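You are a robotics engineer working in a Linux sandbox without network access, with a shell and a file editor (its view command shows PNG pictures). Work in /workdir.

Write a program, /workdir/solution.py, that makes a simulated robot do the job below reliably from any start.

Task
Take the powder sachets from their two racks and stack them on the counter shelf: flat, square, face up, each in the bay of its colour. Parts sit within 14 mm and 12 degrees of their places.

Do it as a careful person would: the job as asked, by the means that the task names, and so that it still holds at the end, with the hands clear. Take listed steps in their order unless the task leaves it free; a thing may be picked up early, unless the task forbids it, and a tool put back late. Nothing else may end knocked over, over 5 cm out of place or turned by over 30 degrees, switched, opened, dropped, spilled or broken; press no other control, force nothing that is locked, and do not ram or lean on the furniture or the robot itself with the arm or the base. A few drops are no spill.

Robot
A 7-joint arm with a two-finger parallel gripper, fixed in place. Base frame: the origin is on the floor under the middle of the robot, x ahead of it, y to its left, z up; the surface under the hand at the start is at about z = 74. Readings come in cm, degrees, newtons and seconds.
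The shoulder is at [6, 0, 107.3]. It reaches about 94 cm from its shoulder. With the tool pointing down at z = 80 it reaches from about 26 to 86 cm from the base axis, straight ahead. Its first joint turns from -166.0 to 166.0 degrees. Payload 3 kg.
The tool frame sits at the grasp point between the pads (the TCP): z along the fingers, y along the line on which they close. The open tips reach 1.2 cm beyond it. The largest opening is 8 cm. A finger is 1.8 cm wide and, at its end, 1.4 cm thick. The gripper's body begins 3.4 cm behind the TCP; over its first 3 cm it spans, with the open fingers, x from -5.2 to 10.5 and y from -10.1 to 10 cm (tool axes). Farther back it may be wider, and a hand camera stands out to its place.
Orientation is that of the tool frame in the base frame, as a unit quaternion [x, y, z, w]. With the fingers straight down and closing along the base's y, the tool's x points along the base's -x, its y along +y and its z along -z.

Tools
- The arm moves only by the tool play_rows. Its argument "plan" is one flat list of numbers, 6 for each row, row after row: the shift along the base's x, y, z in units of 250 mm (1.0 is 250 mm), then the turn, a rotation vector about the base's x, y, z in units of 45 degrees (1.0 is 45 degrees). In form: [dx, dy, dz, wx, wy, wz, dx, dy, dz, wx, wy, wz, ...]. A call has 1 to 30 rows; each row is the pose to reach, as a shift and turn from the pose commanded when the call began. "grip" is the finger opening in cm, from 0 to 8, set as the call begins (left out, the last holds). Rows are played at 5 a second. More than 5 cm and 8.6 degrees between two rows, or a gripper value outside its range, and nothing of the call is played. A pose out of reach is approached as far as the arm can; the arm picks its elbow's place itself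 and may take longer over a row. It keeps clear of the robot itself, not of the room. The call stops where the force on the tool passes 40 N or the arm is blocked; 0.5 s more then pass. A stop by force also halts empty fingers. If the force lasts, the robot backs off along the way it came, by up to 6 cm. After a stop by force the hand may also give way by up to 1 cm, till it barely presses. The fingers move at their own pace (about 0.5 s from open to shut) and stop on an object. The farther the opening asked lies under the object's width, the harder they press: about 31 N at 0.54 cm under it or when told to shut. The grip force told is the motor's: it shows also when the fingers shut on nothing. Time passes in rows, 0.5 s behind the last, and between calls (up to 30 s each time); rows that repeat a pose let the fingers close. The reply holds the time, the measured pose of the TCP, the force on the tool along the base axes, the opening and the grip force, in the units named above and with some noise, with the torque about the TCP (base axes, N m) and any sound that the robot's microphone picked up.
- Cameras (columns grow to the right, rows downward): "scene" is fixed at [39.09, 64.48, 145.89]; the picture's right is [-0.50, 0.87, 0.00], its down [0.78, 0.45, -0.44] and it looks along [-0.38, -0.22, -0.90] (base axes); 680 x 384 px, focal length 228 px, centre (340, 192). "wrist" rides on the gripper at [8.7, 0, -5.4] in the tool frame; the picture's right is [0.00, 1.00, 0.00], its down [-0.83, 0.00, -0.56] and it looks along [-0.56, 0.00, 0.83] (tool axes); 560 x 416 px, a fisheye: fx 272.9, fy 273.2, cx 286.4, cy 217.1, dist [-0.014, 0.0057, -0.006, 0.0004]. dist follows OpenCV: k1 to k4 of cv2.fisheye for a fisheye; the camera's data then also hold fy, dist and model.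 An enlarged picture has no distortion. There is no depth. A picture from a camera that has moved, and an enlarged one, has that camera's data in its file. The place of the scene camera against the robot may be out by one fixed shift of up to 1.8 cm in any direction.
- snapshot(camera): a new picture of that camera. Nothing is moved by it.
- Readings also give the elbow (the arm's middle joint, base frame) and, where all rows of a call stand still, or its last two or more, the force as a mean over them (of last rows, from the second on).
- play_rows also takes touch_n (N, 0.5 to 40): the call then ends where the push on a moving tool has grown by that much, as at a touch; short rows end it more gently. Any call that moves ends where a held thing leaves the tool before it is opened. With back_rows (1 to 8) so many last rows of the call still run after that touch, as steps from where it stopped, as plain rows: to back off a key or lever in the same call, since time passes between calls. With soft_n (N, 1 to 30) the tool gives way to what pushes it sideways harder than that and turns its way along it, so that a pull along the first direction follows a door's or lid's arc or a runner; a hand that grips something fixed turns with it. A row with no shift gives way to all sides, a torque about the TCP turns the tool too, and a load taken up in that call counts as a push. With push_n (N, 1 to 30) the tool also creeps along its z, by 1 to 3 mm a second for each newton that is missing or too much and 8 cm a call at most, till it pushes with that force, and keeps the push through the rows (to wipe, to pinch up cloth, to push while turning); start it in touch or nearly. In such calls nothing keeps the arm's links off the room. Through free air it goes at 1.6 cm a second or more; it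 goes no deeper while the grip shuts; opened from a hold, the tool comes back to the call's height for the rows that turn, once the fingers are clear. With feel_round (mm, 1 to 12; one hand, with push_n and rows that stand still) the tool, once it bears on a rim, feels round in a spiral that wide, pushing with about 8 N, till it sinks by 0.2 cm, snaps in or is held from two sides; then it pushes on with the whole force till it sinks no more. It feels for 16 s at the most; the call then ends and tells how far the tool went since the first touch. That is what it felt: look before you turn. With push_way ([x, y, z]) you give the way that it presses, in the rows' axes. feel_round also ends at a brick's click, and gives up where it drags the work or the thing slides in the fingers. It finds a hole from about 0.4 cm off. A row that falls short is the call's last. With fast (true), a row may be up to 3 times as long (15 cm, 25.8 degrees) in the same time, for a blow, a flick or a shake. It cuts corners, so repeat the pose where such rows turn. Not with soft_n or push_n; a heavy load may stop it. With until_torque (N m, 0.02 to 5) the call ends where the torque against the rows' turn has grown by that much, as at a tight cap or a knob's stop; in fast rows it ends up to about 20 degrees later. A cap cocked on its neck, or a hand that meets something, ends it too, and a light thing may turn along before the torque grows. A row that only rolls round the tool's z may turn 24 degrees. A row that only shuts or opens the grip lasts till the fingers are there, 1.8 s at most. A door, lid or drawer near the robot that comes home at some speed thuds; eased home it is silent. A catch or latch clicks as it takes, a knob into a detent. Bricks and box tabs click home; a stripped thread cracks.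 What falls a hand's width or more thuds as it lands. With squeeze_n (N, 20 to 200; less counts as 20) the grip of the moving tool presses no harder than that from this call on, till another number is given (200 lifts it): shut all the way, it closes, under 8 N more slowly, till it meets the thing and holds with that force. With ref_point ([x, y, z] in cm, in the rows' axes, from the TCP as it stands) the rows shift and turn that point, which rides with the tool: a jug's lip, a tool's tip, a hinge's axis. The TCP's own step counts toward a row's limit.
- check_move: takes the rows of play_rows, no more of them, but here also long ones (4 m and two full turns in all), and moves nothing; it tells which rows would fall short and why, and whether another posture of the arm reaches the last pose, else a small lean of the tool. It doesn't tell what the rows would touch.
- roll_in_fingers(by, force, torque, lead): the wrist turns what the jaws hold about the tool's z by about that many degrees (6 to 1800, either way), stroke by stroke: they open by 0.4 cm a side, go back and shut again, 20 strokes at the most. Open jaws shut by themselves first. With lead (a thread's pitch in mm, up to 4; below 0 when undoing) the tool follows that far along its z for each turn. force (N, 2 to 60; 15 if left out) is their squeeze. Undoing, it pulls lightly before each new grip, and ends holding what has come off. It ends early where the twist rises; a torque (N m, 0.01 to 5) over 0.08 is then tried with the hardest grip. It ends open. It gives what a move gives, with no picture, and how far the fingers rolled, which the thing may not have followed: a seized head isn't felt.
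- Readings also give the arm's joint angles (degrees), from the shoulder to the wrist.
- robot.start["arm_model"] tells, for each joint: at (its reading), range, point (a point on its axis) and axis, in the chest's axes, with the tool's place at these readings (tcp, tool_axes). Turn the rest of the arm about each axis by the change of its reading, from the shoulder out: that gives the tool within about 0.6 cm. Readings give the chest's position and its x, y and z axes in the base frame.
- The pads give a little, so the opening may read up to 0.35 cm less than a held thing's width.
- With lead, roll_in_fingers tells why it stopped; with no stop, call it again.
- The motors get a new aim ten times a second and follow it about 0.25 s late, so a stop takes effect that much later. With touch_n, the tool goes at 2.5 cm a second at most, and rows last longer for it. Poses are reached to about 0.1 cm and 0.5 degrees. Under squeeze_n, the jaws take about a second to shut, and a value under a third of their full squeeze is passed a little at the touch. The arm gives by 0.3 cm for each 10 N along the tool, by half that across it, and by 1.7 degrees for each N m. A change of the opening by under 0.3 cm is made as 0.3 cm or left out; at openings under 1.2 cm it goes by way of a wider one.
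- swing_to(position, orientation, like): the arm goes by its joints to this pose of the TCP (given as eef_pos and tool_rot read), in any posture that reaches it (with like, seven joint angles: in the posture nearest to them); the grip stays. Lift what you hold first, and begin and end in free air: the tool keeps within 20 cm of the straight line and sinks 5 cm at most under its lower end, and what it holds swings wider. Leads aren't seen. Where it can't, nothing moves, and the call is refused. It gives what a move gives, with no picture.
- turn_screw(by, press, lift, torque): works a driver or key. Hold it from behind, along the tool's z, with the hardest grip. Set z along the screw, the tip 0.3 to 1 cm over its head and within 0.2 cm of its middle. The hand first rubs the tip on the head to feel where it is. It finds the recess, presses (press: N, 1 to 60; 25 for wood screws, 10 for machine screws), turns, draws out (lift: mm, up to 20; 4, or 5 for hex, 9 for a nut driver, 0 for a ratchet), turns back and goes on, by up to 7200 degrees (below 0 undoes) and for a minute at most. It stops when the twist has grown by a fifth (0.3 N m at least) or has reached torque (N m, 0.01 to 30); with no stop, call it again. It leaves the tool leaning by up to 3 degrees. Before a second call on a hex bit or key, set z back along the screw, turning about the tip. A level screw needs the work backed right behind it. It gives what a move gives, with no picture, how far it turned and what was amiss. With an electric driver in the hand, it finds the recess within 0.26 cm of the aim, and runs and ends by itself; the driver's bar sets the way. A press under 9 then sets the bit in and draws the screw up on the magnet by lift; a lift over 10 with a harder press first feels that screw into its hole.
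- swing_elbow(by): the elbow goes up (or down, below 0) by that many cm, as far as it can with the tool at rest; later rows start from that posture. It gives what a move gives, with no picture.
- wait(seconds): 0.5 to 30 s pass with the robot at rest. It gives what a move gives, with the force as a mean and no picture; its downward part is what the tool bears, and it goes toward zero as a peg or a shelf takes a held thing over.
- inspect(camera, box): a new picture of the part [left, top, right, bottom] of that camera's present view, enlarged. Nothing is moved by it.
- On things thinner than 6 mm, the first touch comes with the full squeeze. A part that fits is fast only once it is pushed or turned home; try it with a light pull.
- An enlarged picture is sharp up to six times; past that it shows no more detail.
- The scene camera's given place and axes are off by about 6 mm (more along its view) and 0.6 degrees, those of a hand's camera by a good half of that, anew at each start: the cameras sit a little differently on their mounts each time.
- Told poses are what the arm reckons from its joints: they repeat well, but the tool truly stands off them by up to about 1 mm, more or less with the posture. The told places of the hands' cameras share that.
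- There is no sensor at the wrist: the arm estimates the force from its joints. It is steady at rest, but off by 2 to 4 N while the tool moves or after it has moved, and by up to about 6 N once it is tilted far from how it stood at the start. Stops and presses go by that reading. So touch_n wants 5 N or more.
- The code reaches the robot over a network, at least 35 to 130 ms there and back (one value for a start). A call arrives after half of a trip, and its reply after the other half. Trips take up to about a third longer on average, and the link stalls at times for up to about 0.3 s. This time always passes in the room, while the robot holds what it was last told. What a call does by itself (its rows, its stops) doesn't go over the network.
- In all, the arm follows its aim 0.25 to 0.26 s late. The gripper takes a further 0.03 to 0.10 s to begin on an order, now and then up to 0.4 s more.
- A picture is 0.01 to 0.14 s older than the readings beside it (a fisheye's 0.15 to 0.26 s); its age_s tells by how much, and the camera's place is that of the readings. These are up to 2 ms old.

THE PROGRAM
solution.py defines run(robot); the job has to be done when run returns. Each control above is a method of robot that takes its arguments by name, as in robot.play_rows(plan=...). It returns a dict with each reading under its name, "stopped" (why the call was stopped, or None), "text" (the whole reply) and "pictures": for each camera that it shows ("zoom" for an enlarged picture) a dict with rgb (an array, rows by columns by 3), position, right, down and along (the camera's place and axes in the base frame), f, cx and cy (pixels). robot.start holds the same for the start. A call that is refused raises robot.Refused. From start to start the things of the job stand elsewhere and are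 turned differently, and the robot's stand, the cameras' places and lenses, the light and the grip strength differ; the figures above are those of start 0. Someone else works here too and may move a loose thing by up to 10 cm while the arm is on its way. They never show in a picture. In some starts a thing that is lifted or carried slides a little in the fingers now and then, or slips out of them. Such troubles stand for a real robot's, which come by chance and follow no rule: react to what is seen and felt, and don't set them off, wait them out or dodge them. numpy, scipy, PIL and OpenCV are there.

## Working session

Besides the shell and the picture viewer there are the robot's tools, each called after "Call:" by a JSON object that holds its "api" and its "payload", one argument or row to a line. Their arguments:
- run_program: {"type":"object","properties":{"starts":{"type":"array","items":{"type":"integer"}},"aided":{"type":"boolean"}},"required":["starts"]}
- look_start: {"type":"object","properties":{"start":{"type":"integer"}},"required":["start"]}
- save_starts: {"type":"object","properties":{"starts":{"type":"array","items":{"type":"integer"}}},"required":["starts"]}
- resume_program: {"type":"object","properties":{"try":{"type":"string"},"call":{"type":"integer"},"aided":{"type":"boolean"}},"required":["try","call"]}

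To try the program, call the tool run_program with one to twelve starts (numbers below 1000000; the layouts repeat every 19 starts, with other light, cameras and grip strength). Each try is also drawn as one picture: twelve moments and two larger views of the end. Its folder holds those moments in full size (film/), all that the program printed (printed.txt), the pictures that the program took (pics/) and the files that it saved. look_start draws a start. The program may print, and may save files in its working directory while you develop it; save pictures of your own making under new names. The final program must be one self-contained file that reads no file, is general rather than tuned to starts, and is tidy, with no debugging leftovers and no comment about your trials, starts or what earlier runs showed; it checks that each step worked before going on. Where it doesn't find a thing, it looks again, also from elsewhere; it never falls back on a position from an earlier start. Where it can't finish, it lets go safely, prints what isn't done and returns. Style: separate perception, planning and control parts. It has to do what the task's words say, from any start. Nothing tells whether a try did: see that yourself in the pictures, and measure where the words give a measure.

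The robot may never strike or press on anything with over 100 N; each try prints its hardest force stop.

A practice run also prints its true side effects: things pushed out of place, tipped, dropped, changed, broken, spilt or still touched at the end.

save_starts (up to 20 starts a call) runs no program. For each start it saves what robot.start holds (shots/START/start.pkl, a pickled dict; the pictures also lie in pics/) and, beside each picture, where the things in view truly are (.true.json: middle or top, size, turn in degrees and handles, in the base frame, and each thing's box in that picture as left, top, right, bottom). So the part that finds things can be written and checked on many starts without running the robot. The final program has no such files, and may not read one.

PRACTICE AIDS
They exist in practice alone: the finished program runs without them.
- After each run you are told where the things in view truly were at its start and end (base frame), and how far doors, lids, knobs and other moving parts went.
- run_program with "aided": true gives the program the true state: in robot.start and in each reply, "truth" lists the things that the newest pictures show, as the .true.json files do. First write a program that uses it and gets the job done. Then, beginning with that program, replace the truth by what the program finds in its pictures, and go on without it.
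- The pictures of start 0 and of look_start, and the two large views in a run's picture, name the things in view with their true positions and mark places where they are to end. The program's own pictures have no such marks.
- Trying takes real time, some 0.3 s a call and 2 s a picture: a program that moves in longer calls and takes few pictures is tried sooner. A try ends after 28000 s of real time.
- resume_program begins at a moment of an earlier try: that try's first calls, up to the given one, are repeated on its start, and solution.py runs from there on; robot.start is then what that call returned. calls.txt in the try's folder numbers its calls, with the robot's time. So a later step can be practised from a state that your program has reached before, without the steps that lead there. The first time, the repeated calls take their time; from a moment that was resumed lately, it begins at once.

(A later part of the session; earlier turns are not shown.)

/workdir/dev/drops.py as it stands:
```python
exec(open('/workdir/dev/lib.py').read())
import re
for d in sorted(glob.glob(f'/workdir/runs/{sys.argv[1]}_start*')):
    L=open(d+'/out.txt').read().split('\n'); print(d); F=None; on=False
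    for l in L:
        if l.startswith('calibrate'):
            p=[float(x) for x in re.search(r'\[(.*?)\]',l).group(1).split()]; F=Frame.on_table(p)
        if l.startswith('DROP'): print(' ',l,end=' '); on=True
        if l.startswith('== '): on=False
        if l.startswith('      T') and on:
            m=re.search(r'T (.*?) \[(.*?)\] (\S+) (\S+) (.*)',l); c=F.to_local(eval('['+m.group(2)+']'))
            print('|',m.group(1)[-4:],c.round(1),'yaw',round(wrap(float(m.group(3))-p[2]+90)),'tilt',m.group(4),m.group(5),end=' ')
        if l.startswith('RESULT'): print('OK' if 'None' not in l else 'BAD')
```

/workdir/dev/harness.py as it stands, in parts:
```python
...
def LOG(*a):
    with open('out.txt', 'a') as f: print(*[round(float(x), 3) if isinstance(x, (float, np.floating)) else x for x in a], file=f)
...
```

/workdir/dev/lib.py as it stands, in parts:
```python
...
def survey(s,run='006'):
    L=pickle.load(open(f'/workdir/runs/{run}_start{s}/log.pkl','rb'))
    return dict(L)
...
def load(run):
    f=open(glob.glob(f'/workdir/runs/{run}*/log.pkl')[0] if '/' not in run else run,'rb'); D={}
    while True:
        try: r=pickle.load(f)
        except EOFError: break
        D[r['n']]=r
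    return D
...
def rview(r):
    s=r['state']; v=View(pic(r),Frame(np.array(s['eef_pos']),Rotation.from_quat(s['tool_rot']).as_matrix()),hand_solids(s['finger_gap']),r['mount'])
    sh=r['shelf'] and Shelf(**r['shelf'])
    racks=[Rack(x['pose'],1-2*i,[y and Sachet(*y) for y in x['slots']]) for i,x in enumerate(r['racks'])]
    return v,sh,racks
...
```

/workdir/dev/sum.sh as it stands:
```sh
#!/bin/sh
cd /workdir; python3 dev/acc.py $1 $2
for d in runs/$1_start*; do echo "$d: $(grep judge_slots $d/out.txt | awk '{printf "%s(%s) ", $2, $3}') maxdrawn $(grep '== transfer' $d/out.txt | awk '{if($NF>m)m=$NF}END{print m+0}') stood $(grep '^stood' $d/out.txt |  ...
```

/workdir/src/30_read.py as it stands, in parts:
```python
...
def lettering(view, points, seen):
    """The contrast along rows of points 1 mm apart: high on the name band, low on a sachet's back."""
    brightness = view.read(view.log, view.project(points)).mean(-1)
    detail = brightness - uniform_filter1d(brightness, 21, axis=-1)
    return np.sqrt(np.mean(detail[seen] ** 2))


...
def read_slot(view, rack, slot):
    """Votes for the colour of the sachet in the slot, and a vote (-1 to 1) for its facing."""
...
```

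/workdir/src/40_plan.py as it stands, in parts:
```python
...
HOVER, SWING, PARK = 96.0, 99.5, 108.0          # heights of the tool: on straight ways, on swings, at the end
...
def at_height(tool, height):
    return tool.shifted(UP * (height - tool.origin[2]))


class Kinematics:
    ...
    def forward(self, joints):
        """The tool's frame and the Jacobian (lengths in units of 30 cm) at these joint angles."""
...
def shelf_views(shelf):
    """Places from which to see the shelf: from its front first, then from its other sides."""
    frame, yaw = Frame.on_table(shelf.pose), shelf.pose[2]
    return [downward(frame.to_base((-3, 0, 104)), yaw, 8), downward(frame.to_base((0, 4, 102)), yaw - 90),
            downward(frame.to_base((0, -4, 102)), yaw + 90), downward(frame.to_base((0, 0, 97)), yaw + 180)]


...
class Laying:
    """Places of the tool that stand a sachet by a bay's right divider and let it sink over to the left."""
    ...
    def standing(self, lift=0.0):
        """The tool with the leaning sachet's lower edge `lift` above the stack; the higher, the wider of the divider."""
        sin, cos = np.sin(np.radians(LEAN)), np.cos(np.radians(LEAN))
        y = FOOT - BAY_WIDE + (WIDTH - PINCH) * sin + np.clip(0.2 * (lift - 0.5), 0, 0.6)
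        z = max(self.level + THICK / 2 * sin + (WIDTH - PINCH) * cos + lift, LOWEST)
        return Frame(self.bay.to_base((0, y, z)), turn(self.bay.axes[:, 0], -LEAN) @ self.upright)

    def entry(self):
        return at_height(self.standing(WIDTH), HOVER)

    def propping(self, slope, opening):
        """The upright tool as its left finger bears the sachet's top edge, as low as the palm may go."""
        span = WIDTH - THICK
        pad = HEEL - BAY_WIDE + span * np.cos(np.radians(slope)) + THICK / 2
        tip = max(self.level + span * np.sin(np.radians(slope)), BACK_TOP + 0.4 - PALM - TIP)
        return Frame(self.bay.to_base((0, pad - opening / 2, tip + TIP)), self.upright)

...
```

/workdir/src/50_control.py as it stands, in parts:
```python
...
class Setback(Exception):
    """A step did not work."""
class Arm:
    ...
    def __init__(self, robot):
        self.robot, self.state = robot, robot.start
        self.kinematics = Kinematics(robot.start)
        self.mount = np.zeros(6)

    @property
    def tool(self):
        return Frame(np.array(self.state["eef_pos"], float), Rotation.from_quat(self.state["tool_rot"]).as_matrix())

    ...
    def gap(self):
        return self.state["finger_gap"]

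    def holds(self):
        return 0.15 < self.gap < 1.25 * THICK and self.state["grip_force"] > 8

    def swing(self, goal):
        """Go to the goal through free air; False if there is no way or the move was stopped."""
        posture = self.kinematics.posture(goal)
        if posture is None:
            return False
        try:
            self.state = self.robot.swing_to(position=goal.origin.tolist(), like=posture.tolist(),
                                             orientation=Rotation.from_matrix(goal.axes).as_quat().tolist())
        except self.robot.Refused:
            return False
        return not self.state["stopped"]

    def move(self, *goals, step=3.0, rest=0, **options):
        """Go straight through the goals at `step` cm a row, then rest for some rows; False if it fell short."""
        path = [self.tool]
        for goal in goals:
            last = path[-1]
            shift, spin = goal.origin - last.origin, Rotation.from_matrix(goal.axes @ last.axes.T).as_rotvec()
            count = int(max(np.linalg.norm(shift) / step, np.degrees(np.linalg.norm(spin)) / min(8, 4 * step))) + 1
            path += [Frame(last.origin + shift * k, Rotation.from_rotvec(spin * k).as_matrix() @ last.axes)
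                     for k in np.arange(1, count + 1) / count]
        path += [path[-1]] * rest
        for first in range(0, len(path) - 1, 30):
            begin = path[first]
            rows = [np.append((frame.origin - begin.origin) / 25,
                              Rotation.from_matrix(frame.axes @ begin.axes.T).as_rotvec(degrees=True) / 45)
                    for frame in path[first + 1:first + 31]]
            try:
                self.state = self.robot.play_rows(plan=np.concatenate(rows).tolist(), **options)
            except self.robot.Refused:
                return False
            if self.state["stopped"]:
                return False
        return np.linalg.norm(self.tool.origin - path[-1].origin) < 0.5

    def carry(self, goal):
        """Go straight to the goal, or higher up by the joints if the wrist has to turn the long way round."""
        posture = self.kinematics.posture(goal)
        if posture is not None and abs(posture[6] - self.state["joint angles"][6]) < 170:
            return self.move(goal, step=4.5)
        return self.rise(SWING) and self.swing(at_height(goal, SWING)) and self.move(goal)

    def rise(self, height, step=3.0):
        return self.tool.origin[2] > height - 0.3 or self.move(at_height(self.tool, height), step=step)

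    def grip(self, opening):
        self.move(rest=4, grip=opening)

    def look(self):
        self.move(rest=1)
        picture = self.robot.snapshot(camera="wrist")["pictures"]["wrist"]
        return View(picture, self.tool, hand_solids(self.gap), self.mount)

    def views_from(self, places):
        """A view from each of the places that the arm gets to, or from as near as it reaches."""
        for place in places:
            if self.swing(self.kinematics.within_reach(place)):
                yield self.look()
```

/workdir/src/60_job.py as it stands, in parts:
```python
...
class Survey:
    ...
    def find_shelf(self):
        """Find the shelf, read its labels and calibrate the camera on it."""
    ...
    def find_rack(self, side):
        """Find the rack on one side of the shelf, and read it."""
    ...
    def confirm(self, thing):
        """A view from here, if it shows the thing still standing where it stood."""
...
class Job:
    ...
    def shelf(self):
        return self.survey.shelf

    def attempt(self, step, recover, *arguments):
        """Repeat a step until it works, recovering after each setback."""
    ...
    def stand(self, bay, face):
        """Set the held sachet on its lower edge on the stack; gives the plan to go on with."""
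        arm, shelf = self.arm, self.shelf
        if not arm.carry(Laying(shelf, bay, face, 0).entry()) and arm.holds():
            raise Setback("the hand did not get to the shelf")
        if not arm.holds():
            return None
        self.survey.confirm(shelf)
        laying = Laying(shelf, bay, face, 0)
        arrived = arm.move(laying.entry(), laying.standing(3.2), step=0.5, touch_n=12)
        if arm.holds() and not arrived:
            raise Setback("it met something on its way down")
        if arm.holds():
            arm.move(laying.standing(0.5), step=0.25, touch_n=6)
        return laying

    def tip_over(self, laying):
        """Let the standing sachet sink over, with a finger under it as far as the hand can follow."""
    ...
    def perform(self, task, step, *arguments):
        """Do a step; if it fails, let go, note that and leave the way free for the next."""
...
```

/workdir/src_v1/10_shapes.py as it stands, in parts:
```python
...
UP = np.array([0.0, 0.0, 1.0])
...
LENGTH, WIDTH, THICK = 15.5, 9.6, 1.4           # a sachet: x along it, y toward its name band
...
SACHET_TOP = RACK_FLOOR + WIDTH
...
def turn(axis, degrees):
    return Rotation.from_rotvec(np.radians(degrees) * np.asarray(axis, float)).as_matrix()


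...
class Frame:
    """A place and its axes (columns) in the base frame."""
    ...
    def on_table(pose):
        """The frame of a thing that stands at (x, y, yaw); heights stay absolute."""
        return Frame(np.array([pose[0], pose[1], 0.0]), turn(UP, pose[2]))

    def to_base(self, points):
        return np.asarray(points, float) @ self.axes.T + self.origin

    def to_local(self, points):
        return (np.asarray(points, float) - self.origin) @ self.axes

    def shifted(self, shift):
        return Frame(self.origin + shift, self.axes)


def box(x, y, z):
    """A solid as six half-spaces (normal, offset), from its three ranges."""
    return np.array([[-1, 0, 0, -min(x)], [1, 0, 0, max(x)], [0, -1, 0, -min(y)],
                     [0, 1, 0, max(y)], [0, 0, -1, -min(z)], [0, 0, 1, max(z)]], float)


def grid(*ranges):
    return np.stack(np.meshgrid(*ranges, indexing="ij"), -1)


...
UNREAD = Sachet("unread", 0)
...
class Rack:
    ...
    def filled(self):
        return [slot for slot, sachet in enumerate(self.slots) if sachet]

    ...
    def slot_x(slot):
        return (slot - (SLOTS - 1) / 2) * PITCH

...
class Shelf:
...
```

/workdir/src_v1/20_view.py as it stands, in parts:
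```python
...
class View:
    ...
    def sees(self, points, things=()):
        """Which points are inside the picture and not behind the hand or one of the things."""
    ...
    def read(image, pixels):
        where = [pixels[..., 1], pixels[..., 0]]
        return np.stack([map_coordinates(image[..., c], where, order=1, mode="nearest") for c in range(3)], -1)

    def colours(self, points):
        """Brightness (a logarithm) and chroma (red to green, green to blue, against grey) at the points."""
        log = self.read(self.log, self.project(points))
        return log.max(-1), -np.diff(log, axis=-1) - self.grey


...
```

Call:
{"api": "run_program", "payload": {
  "starts": [3,17],
  "aided": true
}}

```text
start 3: the program ran to its end; ended at 150 s after 115 calls; force stops 0; side effects: none; picture: runs/017_start3/film.png
truly, at the start (base frame, cm): washing powder sachet middle [4.7, 50.7, 79.3], turned 135.0 degrees; washing powder sachet middle [6.4, 53.7, 79.3], turned 135.0 degrees; washing powder sachet middle [8.2, 56.7, 79.3], turned 135.0 degrees; washing powder sachet middle [9.9, 59.8, 79.3], turned 135.0 degrees; washing powder sachet middle [11.7, 62.8, 79.3], turned 135.0 degrees; washing powder sachet middle [13.4, 65.9, 79.3], turned 135.0 degrees; washing powder sachet middle [15.1, 68.9, 79.3], turned 135.0 degrees; washing powder sachet middle [16.9, 71.9, 79.3], turned 135.0 degrees; washing powder sachet middle [18.6, 75.0, 79.3], turned 135.0 degrees; washing powder sachet middle [48.8, 3.2, 79.3], turned 135.0 degrees; washing powder sachet middle [51.1, 5.8, 79.3], turned 135.0 degrees; washing powder sachet middle [53.4, 8.4, 79.3], turned 135.0 degrees; washing powder sachet middle [55.7, 11.0, 79.3], turned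 135.0 degrees; washing powder sachet middle [58.1, 13.6, 79.3], turned 135.0 degrees; washing powder sachet middle [60.4, 16.2, 79.3], turned 135.0 degrees; washing powder sachet middle [62.7, 18.8, 79.3], turned 135.0 degrees
truly, at the end (base frame, cm): washing powder sachet middle [4.7, 50.7, 79.3], turned 53.0 degrees; washing powder sachet middle [6.4, 53.7, 79.3], turned 53.0 degrees; washing powder sachet middle [8.2, 56.7, 79.3], turned 53.0 degrees; washing powder sachet middle [9.9, 59.8, 79.3], turned 53.0 degrees; washing powder sachet middle [11.7, 62.8, 79.3], turned 53.0 degrees; washing powder sachet middle [34.0, 22.1, 76.6], turned 135.0 degrees; washing powder sachet middle [26.7, 45.8, 79.6], turned -149.0 degrees; washing powder sachet middle [42.6, 30.4, 75.5], turned -47.0 degrees; washing powder sachet middle [34.3, 39.1, 75.5], turned 136.0 degrees; washing powder sachet middle [48.8, 3.2, 79.3], turned 135.0 degrees; washing powder sachet middle [51.1, 5.8, 79.3], turned 135.0 degrees; washing powder sachet middle [53.4, 8.4, 79.3], turned 135.0 degrees; washing powder sachet middle [55.7, 11.0, 79.3], turned 135.0 degrees; washing powder sachet middle [58.1, 13.6, 79.3], turned 135.0 degrees; washing powder sachet middle [60.4, 16.2, 79.3], turned 135.0 degrees; washing powder sachet middle [62.7, 18.8, 79.3], turned 135.0 degrees
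Not done: the orange sachet from slot 7 of the left rack: the top sachet does not lie flat and face up
Not done: the purple sachet from slot 9 of the left rack: the top sachet does not lie flat and face up
Not done: the green sachet from slot 6 of the left rack: the top sachet does not lie flat and face up
Not done: 5 sachets are left in the left rack
Not done: 9 sachets are left in the right rack

start 17: the program ran to its end; ended at 187 s after 134 calls; force stops 0; side effects: none; picture: runs/017_start17/film.png
truly, at the start (base frame, cm): washing powder sachet middle [5.5, 50.5, 79.3], turned -45.0 degrees; washing powder sachet middle [8.5, 52.3, 79.3], turned -45.0 degrees; washing powder sachet middle [11.5, 54.1, 79.3], turned -45.0 degrees; washing powder sachet middle [14.5, 55.9, 79.3], turned -45.0 degrees; washing powder sachet middle [17.5, 57.7, 79.3], turned -45.0 degrees; washing powder sachet middle [20.5, 59.5, 79.3], turned -45.0 degrees; washing powder sachet middle [23.5, 61.3, 79.3], turned -45.0 degrees; washing powder sachet middle [26.5, 63.1, 79.3], turned -45.0 degrees; washing powder sachet middle [29.5, 64.9, 79.3], turned -45.0 degrees; washing powder sachet middle [53.0, 3.8, 79.3], turned 0.0 degrees; washing powder sachet middle [55.8, 5.9, 79.3], turned 0.0 degrees; washing powder sachet middle [58.5, 8.0, 79.3], turned 0.0 degrees; washing powder sachet middle [61.3, 10.2, 79.3], turned 0.0 degrees; washing powder sachet middle [64.1, 12.3, 79.3], turned 0.0 degrees; washing powder sachet middle [66.9, 14.4, 79.3], turned 0.0 degrees; washing powder sachet middle [69.7, 16.5, 79.3], turned 0.0 degrees
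truly, at the end (base frame, cm): washing powder sachet middle [5.6, 50.5, 79.3], turned 38.0 degrees; washing powder sachet middle [8.6, 52.3, 79.3], turned 38.0 degrees; washing powder sachet middle [11.6, 54.1, 79.3], turned 38.0 degrees; washing powder sachet middle [14.6, 56.0, 79.3], turned 38.0 degrees; washing powder sachet middle [32.1, 40.7, 77.0], turned 133.0 degrees; washing powder sachet middle [41.2, 15.9, 76.7], turned -40.0 degrees; washing powder sachet middle [31.4, 40.8, 75.5], turned -44.0 degrees; washing powder sachet middle [49.2, 23.8, 75.5], turned -42.0 degrees; washing powder sachet middle [40.3, 31.5, 76.2], turned 139.0 degrees; washing powder sachet middle [53.3, 3.9, 79.3], turned -143.0 degrees; washing powder sachet middle [56.0, 6.1, 79.3], turned 139.0 degrees; washing powder sachet middle [58.8, 8.2, 79.3], turned 139.0 degrees; washing powder sachet middle [61.6, 10.3, 79.3], turned 139.0 degrees; washing powder sachet middle [64.4, 12.4, 79.3], turned 139.0 degrees; washing powder sachet middle [67.2, 14.5, 79.3], turned 139.0 degrees; washing powder sachet middle [70.0, 16.7, 79.3], turned 139.0 degrees
Not done: the orange sachet from slot 5 of the left rack: the top sachet does not lie flat and face up
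Not done: the purple sachet from slot 9 of the left rack: the top sachet does not lie flat and face up
Not done: the green sachet from slot 6 of the left rack: the top sachet does not lie flat and face up
Not done: 4 sachets are left in the left rack
Not done: 9 sachets are left in the right rack
```

```bash
cd /workdir && python3 dev/drops.py 017;  grep -B1 -m8 '^carry' runs/017_start3/out.txt | grep '#' | cut -c1-150
```

```text
/workdir/runs/017_start17
  DROP layer 0 z 94 g 8 | chet [-0.8 12.5 75.5] yaw 1 tilt 0 [74.8, 76.2] OK
  DROP layer 1 z 94 g 1.7 | chet [-0.5 12.3 77. ] yaw 178 tilt 180 [76.2, 77.7] BAD
  DROP layer 0 z 94 g 1.7 | chet [-1.1 -0.1 76.2] yaw -176 tilt 173 [74.5, 77.9] BAD
  DROP layer 0 z 93.467 g 8 | chet [ -0.2 -11.8  75.5] yaw 3 tilt 0 [74.8, 76.2] OK
  DROP layer 1 z 94 g 8 | chet [ -6.6 -12.   77.2] yaw -3 tilt 3 [76.1, 78.3] OK
| chet [-11.5 -11.7  76.7] yaw 5 tilt 18 [73.5, 79.8] BAD
/workdir/runs/017_start3
  DROP layer 0 z 94 g 1.7 | chet [-0.3  9.5 79.6] yaw -83 tilt 90 [74.8, 84.4] BAD
  DROP layer 0 z 94 g 1.7 | chet [ 0.3 -0.6 75.5] yaw -179 tilt 180 [74.8, 76.2] BAD
  DROP layer 0 z 89.676 g 8 | chet [  0.  -12.6  75.5] yaw -2 tilt 0 [74.8, 76.2] OK
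  DROP layer 1 z 94 g 1.7 | chet [-11.9 -12.4  76.6] yaw 180 tilt 164 [73.8, 79.4] BAD
   #50 play_ 68.1 [24.01, 48.94, 93.96] F [-1.5, 1.5, -3.1] g 1.23 39.9 q [77, 19, 4, 114, -34, 76, -127] 
   #69 play_ 92.4 [32.47, 40.44, 94.08] F [0.3, 0.5, -1.4] g 1.23 40.4 q [69, 10, -1, 128, -40, 67, -132] 
   #88 play_ 116.6 [40.91, 31.93, 93.98] F [-0.8, -1.1, -4.5] g 1.23 40.6 q [60, 4, -6, 137, -48, 58, -138] 
   #106 play_ 141.9 [41.01, 31.94, 93.9] F [-1.4, 0.3, -2.5] g 1.23 40.3 q [76, 5, -23, 136, -47, 57, 42] 
```

```bash
cd /workdir && python3 - <<'E'
def sub(f,a,b):
    s=open(f).read(); assert s.count(a)==1,(f,a,s.count(a)); open(f,'w').write(s.replace(a,b))
s=open('src/50_control.py').read()
a=s.index('    def carry(self'); b=s.index('    def rise(self')
s=s[:a]+'''    def carry(self, goal, *onward):
        """Go straight to the goal, turning the way that the wrist's range allows, settle there and go on."""
        posture = self.kinematics.posture(goal)
        if posture is None:
            return False
        halfway = self.tool.toward(goal, 0.5)
        if abs(posture[6] - self.state["joint angles"][6]) > 180:
            halfway = Frame(halfway.origin, turn(UP, 180) @ halfway.axes)
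        return self.move(halfway, goal, goal, goal, *onward, step=5.0, spin=16.0, fast=True)

'''+s[b:]
a=s.index('    def move(self'); b=s.index('        path += [path[-1]] * rest')
s=s[:a]+'''    def move(self, *goals, step=3.0, spin=None, rest=0, **options):
        """Go straight through the goals at `step` cm and `spin` degrees a row, then rest; False if it fell short."""
        path, spin = [self.tool], spin or min(8.0, 4 * step)
        for goal in goals:
            last = path[-1]
            count = int(max(np.linalg.norm(goal.origin - last.origin) / step, np.linalg.norm(last.turn_to(goal)) / spin)) + 1
            path += [last.toward(goal, (k + 1) / count) for k in range(count)]
'''+s[b:]
s=s.replace('''            rows = [np.append((frame.origin - begin.origin) / 25,
                              Rotation.from_matrix(frame.axes @ begin.axes.T).as_rotvec(degrees=True) / 45)
                    for frame in path[first + 1:first + 31]]
''','''            rows = [np.append((frame.origin - begin.origin) / 25, begin.turn_to(frame) / 45)
                    for frame in path[first + 1:first + 31]]
''')
open('src/50_control.py','w').write(s)
sub('src/10_shapes.py','''        return Frame(self.origin + shift, self.axes)
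''','''        return Frame(self.origin + shift, self.axes)

    def turn_to(self, other):
        return Rotation.from_matrix(other.axes @ self.axes.T).as_rotvec(degrees=True)

    def toward(self, other, share):
        """The frame at that share of the straight way to the other."""
        return Frame(self.origin + share * (other.origin - self.origin), turn(self.turn_to(other), share) @ self.axes)
''')
sub('src/40_plan.py','''    def entry(self):
        return at_height(self.standing(WIDTH), HOVER)
''','''    def entry(self):
        """The tool's way from over the bay down to where even a sachet that has slid is clear of the stack."""
        above = at_height(self.standing(WIDTH), HOVER)
        return [above.toward(self.standing(3.5), share) for share in np.linspace(0, 1, 5)]
''')
s=open('src/60_job.py').read()
a=s.index('        if not arm.carry(Laying'); b=s.index('        return laying\n')
s=s[:a]+'''        laying = Laying(shelf, bay, face, 0)
        arrived = arm.carry(*laying.entry())
        if not arm.holds():
            return None
        self.survey.confirm(shelf)
        if not arrived:
            raise Setback("it met something on its way")
        arm.move(Laying(shelf, bay, face, 0).standing(0.5), step=0.25, touch_n=6)
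'''+s[b:]
s=s.replace("        return laying\n","        return laying if arm.holds() else None\n")
open('src/60_job.py','w').write(s)
E
cat > dev/x4.py <<'E'
# drops on the way, then views of the stray
import random
class Job(Job):
    def drop(s, rack, slot, bay, rnd):
        arm = s.arm
        face = s.attempt(s.take, s.let_go, rack, slot); rack.slots[slot] = None
        goal = Laying(s.shelf, bay, face, 0).entry()[0]; a = arm.tool
        half = a.toward(goal, .5)
        if abs(arm.kinematics.posture(goal)[6] - arm.state["joint angles"][6]) > 180: half = Frame(half.origin, turn(UP, 180) @ half.axes)
        P = lambda f: a.toward(half, 2 * f) if f < .5 else half.toward(goal, min(2 * f - 1, 1))
        f = rnd.uniform(.05, 1.1); g = rnd.choice([1.7, 1.7, 8])
        arm.move(*[P(x) for x in np.linspace(0, f, 4)[1:]], step=5, spin=16, fast=True)
        spot = Frame.on_table(s.shelf.pose).to_local(arm.tool.origin)
        arm.move(P(f + .15), P(f + .3), step=5, spin=16, fast=True, grip=g); arm.grip(8)
        LOG('DROP', s.shelf.colours[bay], s.shelf.counts, 'f', f, 'g', g, spot[:2])
        centre = Frame.on_table(s.shelf.pose).to_base((np.clip(spot[0] - 3, -8, 0), np.clip(spot[1], -18, 18), 0))
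        arm.rise(101); n0 = arm.robot.n
        list(arm.views_from(shelf_views(Shelf(np.append(centre[:2], s.shelf.pose[2])))))
        LOG('RESULT views', s.shelf.colours[bay], n0, arm.robot.n)
    def work(s):
        s.survey.find_shelf()
        for side in (1, -1): s.survey.find_rack(side)
        rnd = random.Random(s.arm.state['time'] + s.arm.state['eef_pos'][0])
        for bay, colour in enumerate(s.shelf.colours):
            todo = [(rack, slot) for rack in s.survey.racks for slot in reversed(rack.filled()) if rack.slots[slot].colour == colour]
            k = rnd.randrange(6)
            for rack, slot in todo[:k]: s.perform('t', s.transfer, rack, slot, bay)
            s.perform('d', s.drop, *todo[k], bay, rnd)
        s.setbacks = {}; s.survey.racks = []
E
dev/build.sh dev/x4.py
```

```text
(no output)
```

Call:
{"api": "run_program", "payload": {
  "starts": [1,18],
  "aided": true
}}

```text
start 1: the program ran to its end; ended at 1453 s after 850 calls; force stops 0; side effects: st orange on the floor; hs block0 was pushed out of place; st orange was dropped, not set down; st orange was dropped, not set down; st orange was dropped, not set down; st purple was dropped, not set down; picture: runs/018_start1/film.png
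truly, at the start (base frame, cm): washing powder sachet middle [0.5, 47.7, 79.3], turned -45.0 degrees; washing powder sachet middle [2.9, 50.3, 79.3], turned -45.0 degrees; washing powder sachet middle [5.3, 52.8, 79.3], turned -45.0 degrees; washing powder sachet middle [7.7, 55.3, 79.3], turned -45.0 degrees; washing powder sachet middle [10.1, 57.8, 79.3], turned -45.0 degrees; washing powder sachet middle [12.6, 60.4, 79.3], turned -45.0 degrees; washing powder sachet middle [15.0, 62.9, 79.3], turned -45.0 degrees; washing powder sachet middle [17.4, 65.4, 79.3], turned -45.0 degrees; washing powder sachet middle [19.8, 67.9, 79.3], turned -45.0 degrees; washing powder sachet middle [53.3, 12.8, 79.3], turned 0.0 degrees; washing powder sachet middle [55.6, 15.4, 79.3], turned 0.0 degrees; washing powder sachet middle [57.9, 18.0, 79.3], turned 0.0 degrees; washing powder sachet middle [60.3, 20.6, 79.3], turned 0.0 degrees; washing powder sachet middle [62.6, 23.2, 79.3], turned 0.0 degrees; washing powder sachet middle [64.9, 25.8, 79.3], turned 0.0 degrees; washing powder sachet middle [67.3, 28.4, 79.3], turned 0.0 degrees
truly, at the end (base frame, cm): washing powder sachet middle [-29.6, -76.9, 0.7], turned 159.0 degrees; washing powder sachet middle [1.6, 49.1, 79.3], turned -27.0 degrees; washing powder sachet middle [3.5, 52.1, 79.3], turned -27.0 degrees; washing powder sachet middle [2.9, 57.7, 79.3], turned -28.0 degrees; washing powder sachet middle [38.3, 8.4, 74.7], turned -125.0 degrees; washing powder sachet middle [11.5, 59.0, 79.3], turned -27.0 degrees; washing powder sachet middle [34.1, 25.1, 76.8], turned -48.0 degrees; washing powder sachet middle [16.2, 64.3, 79.3], turned -27.0 degrees; washing powder sachet middle [20.9, 75.1, 74.7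], turned 45.0 degrees; washing powder sachet middle [65.7, 1.6, 79.3], turned 49.0 degrees; washing powder sachet middle [68.0, 4.4, 79.3], turned 49.0 degrees; washing powder sachet middle [70.2, 7.1, 79.3], turned 49.0 degrees; washing powder sachet middle [47.7, 23.2, 76.8], turned 141.0 degrees; washing powder sachet middle [74.0, 11.4, 85.1], turned 129.0 degrees; washing powder sachet middle [77.0, 15.3, 79.3], turned 49.0 degrees; washing powder sachet middle [79.1, 17.9, 79.3], turned 49.0 degrees
Done: 0 sachets are stacked.

start 18: the program crashed; ended at 315 s after 218 calls; force stops 0; side effects: st orange on the floor; hs block0 was pushed out of place; st orange is still touched; picture: runs/018_start18/film.png
truly, at the start (base frame, cm): washing powder sachet middle [18.8, 54.2, 79.3], turned 0.0 degrees; washing powder sachet middle [21.3, 56.7, 79.3], turned 0.0 degrees; washing powder sachet middle [23.7, 59.2, 79.3], turned 0.0 degrees; washing powder sachet middle [26.2, 61.7, 79.3], turned 0.0 degrees; washing powder sachet middle [28.7, 64.2, 79.3], turned 0.0 degrees; washing powder sachet middle [31.1, 66.7, 79.3], turned 0.0 degrees; washing powder sachet middle [33.6, 69.2, 79.3], turned 0.0 degrees; washing powder sachet middle [36.0, 71.7, 79.3], turned 0.0 degrees; washing powder sachet middle [38.5, 74.2, 79.3], turned 0.0 degrees; washing powder sachet middle [61.4, 5.3, 79.3], turned 0.0 degrees; washing powder sachet middle [63.8, 7.8, 79.3], turned 0.0 degrees; washing powder sachet middle [66.3, 10.3, 79.3], turned 0.0 degrees; washing powder sachet middle [68.8, 12.7, 79.3], turned 0.0 degrees; washing powder sachet middle [71.2, 15.2, 79.3], turned 0.0 degrees; washing powder sachet middle [73.7, 17.7, 79.3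], turned 0.0 degrees; washing powder sachet middle [76.2, 20.2, 79.3], turned 0.0 degrees
truly, at the end (base frame, cm): washing powder sachet middle [18.9, 54.2, 79.3], turned -134.0 degrees; washing powder sachet middle [21.3, 56.7, 79.3], turned -32.0 degrees; washing powder sachet middle [23.7, 59.2, 79.3], turned -32.0 degrees; washing powder sachet middle [26.2, 61.7, 79.3], turned -32.0 degrees; washing powder sachet middle [31.1, 66.7, 79.3], turned -32.0 degrees; washing powder sachet middle [36.0, 71.7, 79.3], turned -32.0 degrees; washing powder sachet middle [38.5, 74.2, 79.3], turned -32.0 degrees; washing powder sachet middle [64.7, -12.5, 79.3], turned 49.0 degrees; washing powder sachet middle [67.3, -9.9, 79.3], turned 49.0 degrees; washing powder sachet middle [69.7, -7.4, 79.3], turned 49.0 degrees; washing powder sachet middle [50.7, 0.5, 74.7], turned -141.0 degrees; washing powder sachet middle [74.6, -2.3, 79.3], turned 49.0 degrees; washing powder sachet middle [77.0, 0.2, 79.3], turned 49.0 degrees; washing powder sachet middle [79.4, 2.8, 79.3], turned 49.0 degrees; washing powder sachet middle [81.9, 5.3, 79.3], turned 49.0 degrees; washing powder sachet middle [47.5, 26.0, 77.0], turned -42.0 degrees
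Traceback (most recent call last):
  File "solution.py", line 1180, in run
    _run(spy)
    ~~~~^^^^^
  File "solution.py", line 1110, in run
    job.perform("the job", job.work)
    ~~~~~~~~~~~^^^^^^^^^^^^^^^^^^^^^
  File "solution.py", line 1072, in perform
    step(*arguments)
    ~~~~^^^^^^^^^^^^
  File "solution.py", line 1209, in work
    s.perform('d', s.drop, *todo[k], bay, rnd)
    ~~~~~~~~~^^^^^^^^^^^^^^^^^^^^^^^^^^^^^^^^^
  File "solution.py", line 1072, in perform
    step(*arguments)
    ~~~~^^^^^^^^^^^^
  File "solution.py", line 1187, in drop
    face = s.attempt(s.take, s.let_go, rack, slot); rack.slots[slot] = None
  File "solution.py", line 923, in attempt
    return step(*arguments)
  File "solution.py", line 972, in take
    self.pinch(rack, filled[0])
    ~~~~~~~~~~^^^^^^^^^^^^^^^^^
  File "solution.py", line 953, in pinch
    if not arm.holds() or not pinched_right(arm.look(), rack.slots[slot].colour):
                              ~~~~~~~~~~~~~^^^^^^^^^^^^^^^^^^^^^^^^^^^^^^^^^^^^^
  File "solution.py", line 533, in pinched_right
    return colour_votes(view, seam)[COLOURS.index(colour)] > 0.08 and wood > counter + 0.1
                                    ~~~~~~~~~~~~~^^^^^^^^
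ValueError: tuple.index(x): x not in tuple
```

```bash
cd /workdir && python3 dev/drops.py 018; dev/sum.sh 018 -v; grep -m3 -A22 '== transfer' runs/018_start1/out.txt | cut -c1-140 | tail -24
```

```text
/workdir/runs/018_start1
  DROP orange [0, 0, 0] f 0.651 g 1.7 [ 2.41 -2.66] | chet [ -2.2 -21.9  76.9] yaw -172 tilt 13 [74.4, 79.3] OK
  DROP purple [0, 0, 0] f 0.705 g 8 [ 6.04 -9.15] OK
  DROP green [0, 0, 0] f 0.125 g 8 [  8.91 -24.91] | chet [  8.9 -48.3  85.1] yaw 174 tilt 99 [77.1, 93.1] OK
/workdir/runs/018_start18
  DROP orange [0, 0, 0] f 0.702 g 1.7 [-1.74 -0.79] | chet [-20.7 -29.3  74.7] yaw -96 tilt 0 [74.0, 75.4] | chet [-34.8 -13.    3.4] yaw 6 tilt 159 [-0.2, 7.1] OK
018_start1 n 8 worst 8.19 (2, 3) yaw 179 tilt 90
    1: -8.4,+0.6>-6.1,+0.5 | 3: -6.2,+4.7>-6.2,+4.7 | 5: -3.3,+0.4>-1.5,-1.9 | 7: -4.6,-2.3>-4.6,-2.3
    1: +0.2,+0.4>+1.1,+0.8 | 5: -0.1,-2.7>+0.0,-2.7
    3: -3.3,+1.9>+7.0,-4.3 | 5: -0.0,-2.6>+0.1,-2.6
018_start18 n 5 worst 9.42 (2, 3) yaw 122 tilt 90
    0: +0.3,+0.0>-0.1,-3.8 | 3: -5.5,-1.4>-5.5,-1.4 | 5: -0.3,-2.6>-0.2,-2.6
    5: -3.2,+4.7>-3.2,+4.7
    3: -6.4,-4.3>+7.4,-5.8
runs/018_start1: ?pGPO?OGP(3) OpGPOgOGP(4) g?PoGPGpO(3) g?PoGPGpO(4) gOPoGPGpO(5)  maxdrawn 0.097 stood   offs  cpu 98.322
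      6 !! SETBACK it did not go back into its slot
      3 !! SETBACK it fell on the way to the shelf
      2 !! SETBACK it met something on its way
      1 !! SETBACK the right rack was not where expected
     35 !! SETBACK the shelf was not to be seen
     16 !! SETBACK the shelf was not where expected
   #80 swing 123.6 [42.5, 23.27, 95.33] F [0.2, -1
   #113 swing 186.1 [42.0, 25.17, 90.07] F [1.5, -
   #136 swing 231.7 [44.01, 22.71, 95.25] F [-0.4,
   #180 swing 308.0 [45.87, 19.81, 102.86] F [0.1,
runs/018_start18: ??GPOgOGP(3) ??GPOgOGP(4) ?pGPOgOGP(5) ?pGPOgOGP(6) ?pGPOgOGP(7) gOPoG?GpO(3) gOPoGPGpO(4)  maxdrawn 0 stood   offs     #203 pic
     15    !! REFUSED swing_to it found no way there; nothing moved
      2 !! SETBACK it fell on the way to the shelf
      1 !! SETBACK it met something on its way
      6 !! SETBACK the hand did not get to the left rack
      1 !! SETBACK the right rack was not where expected
      4 !! SETBACK the shelf was not to be seen
      6 !! SETBACK the shelf was not where expected
   #106 swing 155.0 [52.77, 21.9, 89.95] F [0.8, -
   #159 swing 240.8 [53.48, 20.9, 91.24] F [0.1, -
--
== transfer the left rack 0 0 [0, 0, 0] drawn 0.0
   #123 swing 211.1 [0.39, 47.63, 96.01] F [1.8, 0.6, -1.6] g 2.3 0.1 q [82, -2, 14, 139, 1, 43, -40] 
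   #125 pic
best_fit the left rack 0.856 [10.02 57.69 46.27] [-0.07 -0.03  0.09]
   #126 play_ 213.2 [0.29, 47.54, 90.04] F [1.0, -2.4, -0.5] g 2.3 0.2 q [82, 5, 15, 142, -2, 33, -38] 
   #127 play_ 216.7 [0.42, 47.6, 83.39] F [0.3, -1.2, -1.0] g 2.3 0.0 q [82, 15, 13, 141, -8, 24, -34] 
   #128 play_ 219.1 [0.33, 47.6, 82.1] F [-0.2, -0.5, -1.2] g 1.7 0.1 q [83, 17, 13, 141, -10, 23, -32] 
   #129 play_ 220.7 [0.34, 47.61, 82.07] F [0.3, 1.1, 1.9] g 1.28 19.2 q [83, 17, 12, 141, -10, 23, -32] 
   #131 pic
   #132 play_ 224.2 [0.34, 47.56, 96.01] F [-0.7, 0.0, -1.4] g 1.28 19.8 q [79, -2, 18, 139, 1, 43, -40] 
   #133 play_ 228.1 [38.35, 27.58, 85.76] F [-0.5, -0.5, -0.2] g 1.28 20.3 q [59, 5, -17, 151, -35, 26, -159] 
   #135 pic
      T owder sachet [38.9, 27.1, 83.1] -39.0 74 [78.2, 88.0]
best_fit the shelf 0.0 [46.38 21.38 52.37] [0. 0. 0.]
best_fit the shelf 0.0 [46.38 21.38 52.37] [0. 0. 0.]
   #136 swing 231.7 [44.01, 22.71, 95.25] F [-0.4, -1.3, -0.6] g 0.0 15.3 q [50, -5, -18, 142, -9, 49, -95] the held thing left the tool; th
   #137 swing 236.4 [43.22, 23.8, 102.05] F [0.9, -1.5, -1.2] g 0.0 15.8 q [34, -15, -1, 143, 0, 52, 70] 
   #139 pic
      T owder sachet [-29.6, -76.9, 0.7] 159.0 180 [0.0, 1.4]
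      T owder sachet [38.3, 8.4, 74.7] -125.0 180 [74.0, 75.4]
      T owder sachet [34.0, 25.1, 76.8] -48.0 13 [74.3, 79.4]
best_fit the shelf 0.0 [46.38 21.38 52.37] [0. 0. 0.]
best_fit the shelf 0.0 [46.38 21.38 52.37] [0. 0. 0.]
```

```bash
cd /workdir && grep -n -m1 -A62 '== transfer' runs/018_start18/out.txt | cut -c1-150 | tail -52
```

```text
65-   #61 pic
66-      T owder sachet [37.7, 42.2, 82.8] -46.0 74 [77.9, 87.6]
67-best_fit the shelf 0.0 [44.53 35.84 45.11] [0. 0. 0.]
68-best_fit the shelf 0.0 [44.53 35.84 45.11] [0. 0. 0.]
69-   #62 swing 78.7 [42.46, 33.67, 103.98] F [-1.4, 0.0, -1.7] g 1.25 33.0 q [46, -2, -3, 125, 0, 66, -2] 
70-   #64 pic
71-      H [-0.26 -0.08  3.14] 91 11.2
72-best_fit the shelf 0.749 [49.25 28.85 43.72] [ 4.72 -6.99 -1.39]
73-best_fit the shelf 0.749 [49.25 28.85 43.72] [ 4.72 -6.99 -1.39]
74-!! SETBACK the shelf was not where expected
75-   #65 play_ 85.0 [42.19, 36.28, 85.83] F [-0.2, 1.4, 0.4] g 1.25 33.2 q [43, 16, 5, 133, -30, 36, -151] 
76-   #67 pic
77-      T owder sachet [42.5, 35.4, 82.8] -55.0 75 [77.7, 87.9]
78-best_fit the shelf 0.0 [49.25 28.85 43.72] [0. 0. 0.]
79-best_fit the shelf 0.0 [49.25 28.85 43.72] [0. 0. 0.]
80-   #68 swing 90.1 [47.09, 26.83, 103.97] F [-2.0, 0.6, -1.2] g 1.25 32.8 q [36, -3, -2, 126, -2, 66, -10] 
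81-   #70 pic
82-      H [-0.28 -0.02  3.13] 91 10.7
83-best_fit the shelf 0.759 [54.15 21.26 45.86] [ 4.9  -7.59  2.14]
84-best_fit the shelf 0.757 [54.15 21.26 45.84] [ 4.9  -7.59  2.12]
85-!! SETBACK the shelf was not where expected
86-   #71 play_ 98.1 [46.87, 28.12, 96.21] F [0.1, -1.0, -0.5] g 1.25 33.0 q [-59, -99, 78, 131, 80, 92, 119]  out of reach, approached as far as the 
87-   #73 pic
88-      H [-0.37 -0.05  3.11] 76 11.0
89-best_fit the shelf 0.642 [54.15 21.21 45.92] [ 0.   -0.04  0.08]
90-!! SETBACK it met something on its way
91-   #74 play_ 105.7 [46.89, 28.24, 85.75] F [0.9, -1.2, -0.2] g 1.25 33.2 q [-80, -26, 122, 139, 15, 26, -194] 
92-   #76 pic
93-      T owder sachet [47.2, 27.5, 82.8] -60.0 75 [77.4, 88.1]
94-best_fit the shelf 0.0 [54.15 21.21 45.92] [0. 0. 0.]
95-best_fit the shelf 0.0 [54.15 21.21 45.92] [0. 0. 0.]
96-   !! REFUSED swing_to it found no way there; nothing moved
97-   !! REFUSED swing_to it found no way there; nothing moved
98-   !! REFUSED swing_to it found no way there; nothing moved
99-!! SETBACK the shelf was not to be seen
100-   #77 play_ 108.9 [46.88, 28.26, 96.02] F [0.4, 0.1, -1.3] g 1.25 33.1 q [-51, -16, 90, 138, 1, 40, -188] 
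101-   #78 play_ 111.2 [46.83, 28.29, 85.76] F [0.8, 0.0, -0.6] g 1.25 32.5 q [-81, -26, 123, 140, 12, 26, -192] 
102-   #80 pic
103-best_fit the shelf 0.0 [54.15 21.21 45.92] [0. 0. 0.]
104-best_fit the shelf 0.0 [54.15 21.21 45.92] [0. 0. 0.]
105-   !! REFUSED swing_to it found no way there; nothing moved
106-   !! REFUSED swing_to it found no way there; nothing moved
107-   !! REFUSED swing_to it found no way there; nothing moved
108-!! SETBACK the shelf was not to be seen
109-   #81 play_ 114.4 [46.85, 28.28, 95.97] F [1.4, -0.7, -0.3] g 1.25 33.1 q [-51, -16, 89, 138, -1, 40, -187] 
110-   #82 play_ 116.5 [46.86, 28.26, 85.82] F [0.7, 0.1, 0.0] g 1.25 32.7 q [-82, -25, 123, 139, 11, 26, -192] 
111-   #84 pic
112-best_fit the shelf 0.0 [54.15 21.21 45.92] [0. 0. 0.]
113-best_fit the shelf 0.0 [54.15 21.21 45.92] [0. 0. 0.]
114-   !! REFUSED swing_to it found no way there; nothing moved
115-   !! REFUSED swing_to it found no way there; nothing moved
116-   !! REFUSED swing_to it found no way there; nothing moved
```

```bash
cd /workdir && grep -n 'hs block\|achet rack\|ter shelf' runs/018_start18/out.txt | cut -c1-120 | head -12; grep -n -m3 -B3 -A2 'REFUSED' runs/018_start18/out.txt | cut -c1-170; grep -n -m1 -B14 'right rack was not where' runs/018_start18/out.txt | cut -c1-170
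```

```text
93-      T owder sachet [47.2, 27.5, 82.8] -60.0 75 [77.4, 88.1]
94-best_fit the shelf 0.0 [54.15 21.21 45.92] [0. 0. 0.]
95-best_fit the shelf 0.0 [54.15 21.21 45.92] [0. 0. 0.]
96:   !! REFUSED swing_to it found no way there; nothing moved
97:   !! REFUSED swing_to it found no way there; nothing moved
98:   !! REFUSED swing_to it found no way there; nothing moved
99-!! SETBACK the shelf was not to be seen
100-   #77 play_ 108.9 [46.88, 28.26, 96.02] F [0.4, 0.1, -1.3] g 1.25 33.1 q [-51, -16, 90, 138, 1, 40, -188] 
170-!! SETBACK the shelf was not to be seen
171-   #113 play_ 171.6 [49.83, 24.72, 85.74] F [1.2, -0.5, -0.3] g 0.0 23.6 q [26, 14, 5, 137, -36, 30, -164] 
172-!! SETBACK it fell on the way to the shelf
173-   #114 play_ 173.1 [49.81, 24.71, 85.76] F [0.2, -0.2, 0.7] g 2.3 0.1 q [26, 14, 5, 138, -36, 29, -164] 
174-   #115 play_ 175.1 [49.79, 24.69, 96.09] F [1.8, 0.2, 1.3] g 2.3 0.0 q [25, 0, 8, 137, -24, 41, -176] 
175-== transfer the right rack 8 0 [0, 0, 0] drawn 0.0
176-   #116 swing 181.1 [61.45, 5.32, 96.02] F [-0.4, 0.1, -1.1] g 2.3 0.0 q [6, 10, 0, 124, 0, 46, 50] 
177-   #118 pic
178-best_fit the right rack 0.0 [71.34 15.23 45.24] [0. 0. 0.]
179-best_fit the right rack 0.0 [71.34 15.23 45.24] [0. 0. 0.]
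180-   #119 swing 184.4 [77.29, -1.69, 100.93] F [-0.1, 1.5, -1.4] g 2.3 0.1 q [1, 33, -3, 80, 1, 67, 42] 
181-   #121 pic
182-best_fit the right rack 0.618 [80.97  3.82 45.82] [  9.63 -11.4    0.58]
183-best_fit the right rack 0.619 [80.98  3.82 45.84] [  9.63 -11.4    0.6 ]
184:!! SETBACK the right rack was not where expected
```

```bash
cd /workdir && python3 - <<'E'
def sub(f,a,b):
    s=open(f).read(); assert s.count(a)==1,(f,a,s.count(a)); open(f,'w').write(s.replace(a,b))
s=open('src/50_control.py').read()
a=s.index('    def carry(self'); b=s.index('    def rise(self')
s=s[:a]+'''    def carry(self, goal):
        """Go straight to the goal, turning the way that the wrist's range allows."""
        posture = self.kinematics.posture(goal)
        if posture is None:
            return False
        midway = self.kinematics.forward((posture + self.state["joint angles"]) / 2)[0]
        halfway = self.tool.toward(goal, 0.5)
        if halfway.axes[:, 0] @ midway.axes[:, 0] < 0:
            halfway = Frame(halfway.origin, turn(UP, 180) @ halfway.axes)
        return self.move(halfway, goal, step=5.0, spin=16.0, rest=1, fast=True)

'''+s[b:]
s=s.replace('''        """Go to the goal through free air; False if there is no way or the move was stopped."""
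        posture = self.kinematics.posture(goal)
        if posture is None:
''','''        """Rise into free air and go to the goal; False if there is no way or the move was stopped."""
        posture = self.kinematics.posture(goal)
        if posture is None or not self.rise(HOVER - 1):
''')
s=s.replace('''        self.mount = np.zeros(6)
''','''        self.mount = np.zeros(6)
        self.settled = False    # whether a picture, which is a little old, would show the tool where it is
''')
s=s.replace('''        except self.robot.Refused:
            return False
        return not self.state["stopped"]
''','''        except self.robot.Refused:
            return False
        self.settled = False
        return not self.state["stopped"]
''')
s=s.replace('''            if self.state["stopped"]:
                return False
''','''            self.settled = rest > 0 and not self.state["stopped"]
            if self.state["stopped"]:
                return False
''')
s=s.replace('''        self.move(rest=1)
''','''        if not self.settled:
            self.move(rest=1)
''')
open('src/50_control.py','w').write(s)
s=open('src/40_plan.py').read()
a=s.index('    def entry(self'); b=s.index('    def propping')
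open('src/40_plan.py','w').write(s[:a]+'''    def entry(self):
        return at_height(self.standing(WIDTH), HOVER)

'''+s[b:])
s=open('src/60_job.py').read()
a=s.index('        laying = Laying(shelf, bay, face, 0)'); b=s.index('        return laying if')
s=s[:a]+'''        if not arm.carry(Laying(shelf, bay, face, 0).entry()) and arm.holds():
            raise Setback("the hand did not get to the shelf")
        if not arm.holds():
            return None
        self.survey.confirm(shelf)
        laying = Laying(shelf, bay, face, 0)
        if arm.move(laying.standing(3.5), step=2.0):
            arm.move(laying.standing(0.5), step=0.25, touch_n=6)
        elif arm.holds():
            raise Setback("it met something on its way down")
'''+s[b:]
open('src/60_job.py','w').write(s)
sub('dev/x4.py','.entry()[0]','.entry()')
E
python3 - <<'E'
exec(open('/workdir/dev/lib.py').read())
truth=['OpGPOgOGP','gOPoGPGpO']
import collections
S=collections.defaultdict(list)
for run in ['018_start18','018_start1','015_start0','015_start9','015_start11','015_start12','015_start14','015_start16','013_start4','016_start13','016_start15','017_start17','017_start3','013_start6','013_start8','013_start10']:
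    D=load(run)
    for r in list(D.values())[:22]:
        if not r['racks'] or r['state']['finger_gap']<7: continue
        v,sh,racks=rview(r); k=len(racks)-1; rack=racks[k]
        loc=Frame.on_table(rack.pose).to_local(v.tool.origin)
        if abs(loc[1])>1 or loc[2]>97: continue
        rack.slots=[UNREAD]*9
        frame=Frame.on_table(rack.pose)
        for slot in range(9):
            x=rack.slot_x(slot); aside=frame.to_local(v.camera.origin)[0]-x
            band = grid([x + 0.52 * np.sign(aside)], np.arange(-4.5, 4.5, 0.1), SACHET_TOP - np.arange(1.3, 2.8, 0.15))
            band = frame.to_base(band[0].swapaxes(0, 1)); seen=v.sees(band,[rack])
            if abs(aside)<5 or seen.mean()<.8: continue
            c=truth[k][slot]; front=(1 if c.islower() else -1)==np.sign(aside)
            S[(c.upper(),front,int(abs(aside)//5)*5)].append(lettering(v,band,seen))
            if run=='018_start18' and k==0 and slot<2: print(slot,round(aside,1),front,round(lettering(v,band,seen),3),read_slot(v,rack,slot)[0])
for k in sorted(S): print(k,len(S[k]),(np.percentile(S[k],[0,10,50,90,100])*100).round(1))
E
```

```text
0 19.1 False 0.039 [0.43 0.27 0.  ]
1 15.6 True 0.124 [0.   0.89 0.  ]
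0 8.6 False 0.032 [0.38 0.22 0.  ]
1 5.1 True 0.091 [0.   0.48 0.  ]
1 20.9 True 0.128 [0.   0.92 0.  ]
0 13.8 False 0.039 [0.4  0.36 0.  ]
1 10.3 True 0.113 [0.   0.69 0.  ]
0 5.1 False 0.036 [0.27 0.21 0.  ]
('G', np.False_, 5) 33 [3.2 3.7 4.8 6.1 6.4]
('G', np.False_, 10) 19 [3.4 3.5 3.9 5.9 6.4]
('G', np.False_, 15) 21 [3.7 4.1 5.9 6.4 7. ]
('G', np.True_, 5) 38 [10.9 11.4 14.1 17.4 19.1]
('G', np.True_, 10) 24 [14.5 15.3 19.8 22.9 24. ]
('G', np.True_, 15) 49 [13.4 14.9 18.1 21.3 23.1]
('O', np.False_, 5) 50 [2.5 3.  3.6 4.4 4.5]
('O', np.False_, 10) 9 [3.3 3.5 3.6 4.  4.1]
('O', np.False_, 15) 33 [2.9 3.7 4.8 5.7 7. ]
('O', np.True_, 5) 50 [12.4 13.3 16.4 19.2 22.2]
('O', np.True_, 10) 31 [15.5 16.  19.3 22.  24.3]
('O', np.True_, 15) 23 [14.3 15.2 19.2 22.1 23.6]
('P', np.False_, 5) 31 [2.7 3.1 3.4 4.  4.9]
('P', np.False_, 10) 21 [3.9 4.2 5.3 6.  6.3]
('P', np.False_, 15) 5 [4.  4.  4.2 5.2 5.8]
('P', np.False_, 20) 1 [4.7 4.7 4.7 4.7 4.7]
('P', np.True_, 5) 64 [ 9.1 11.3 15.8 19.5 22.4]
('P', np.True_, 10) 10 [11.3 11.3 16.2 20.2 20.3]
('P', np.True_, 15) 45 [12.4 14.3 18.4 21.8 23.3]
('P', np.True_, 20) 5 [12.8 12.8 12.9 14.9 15.4]
```

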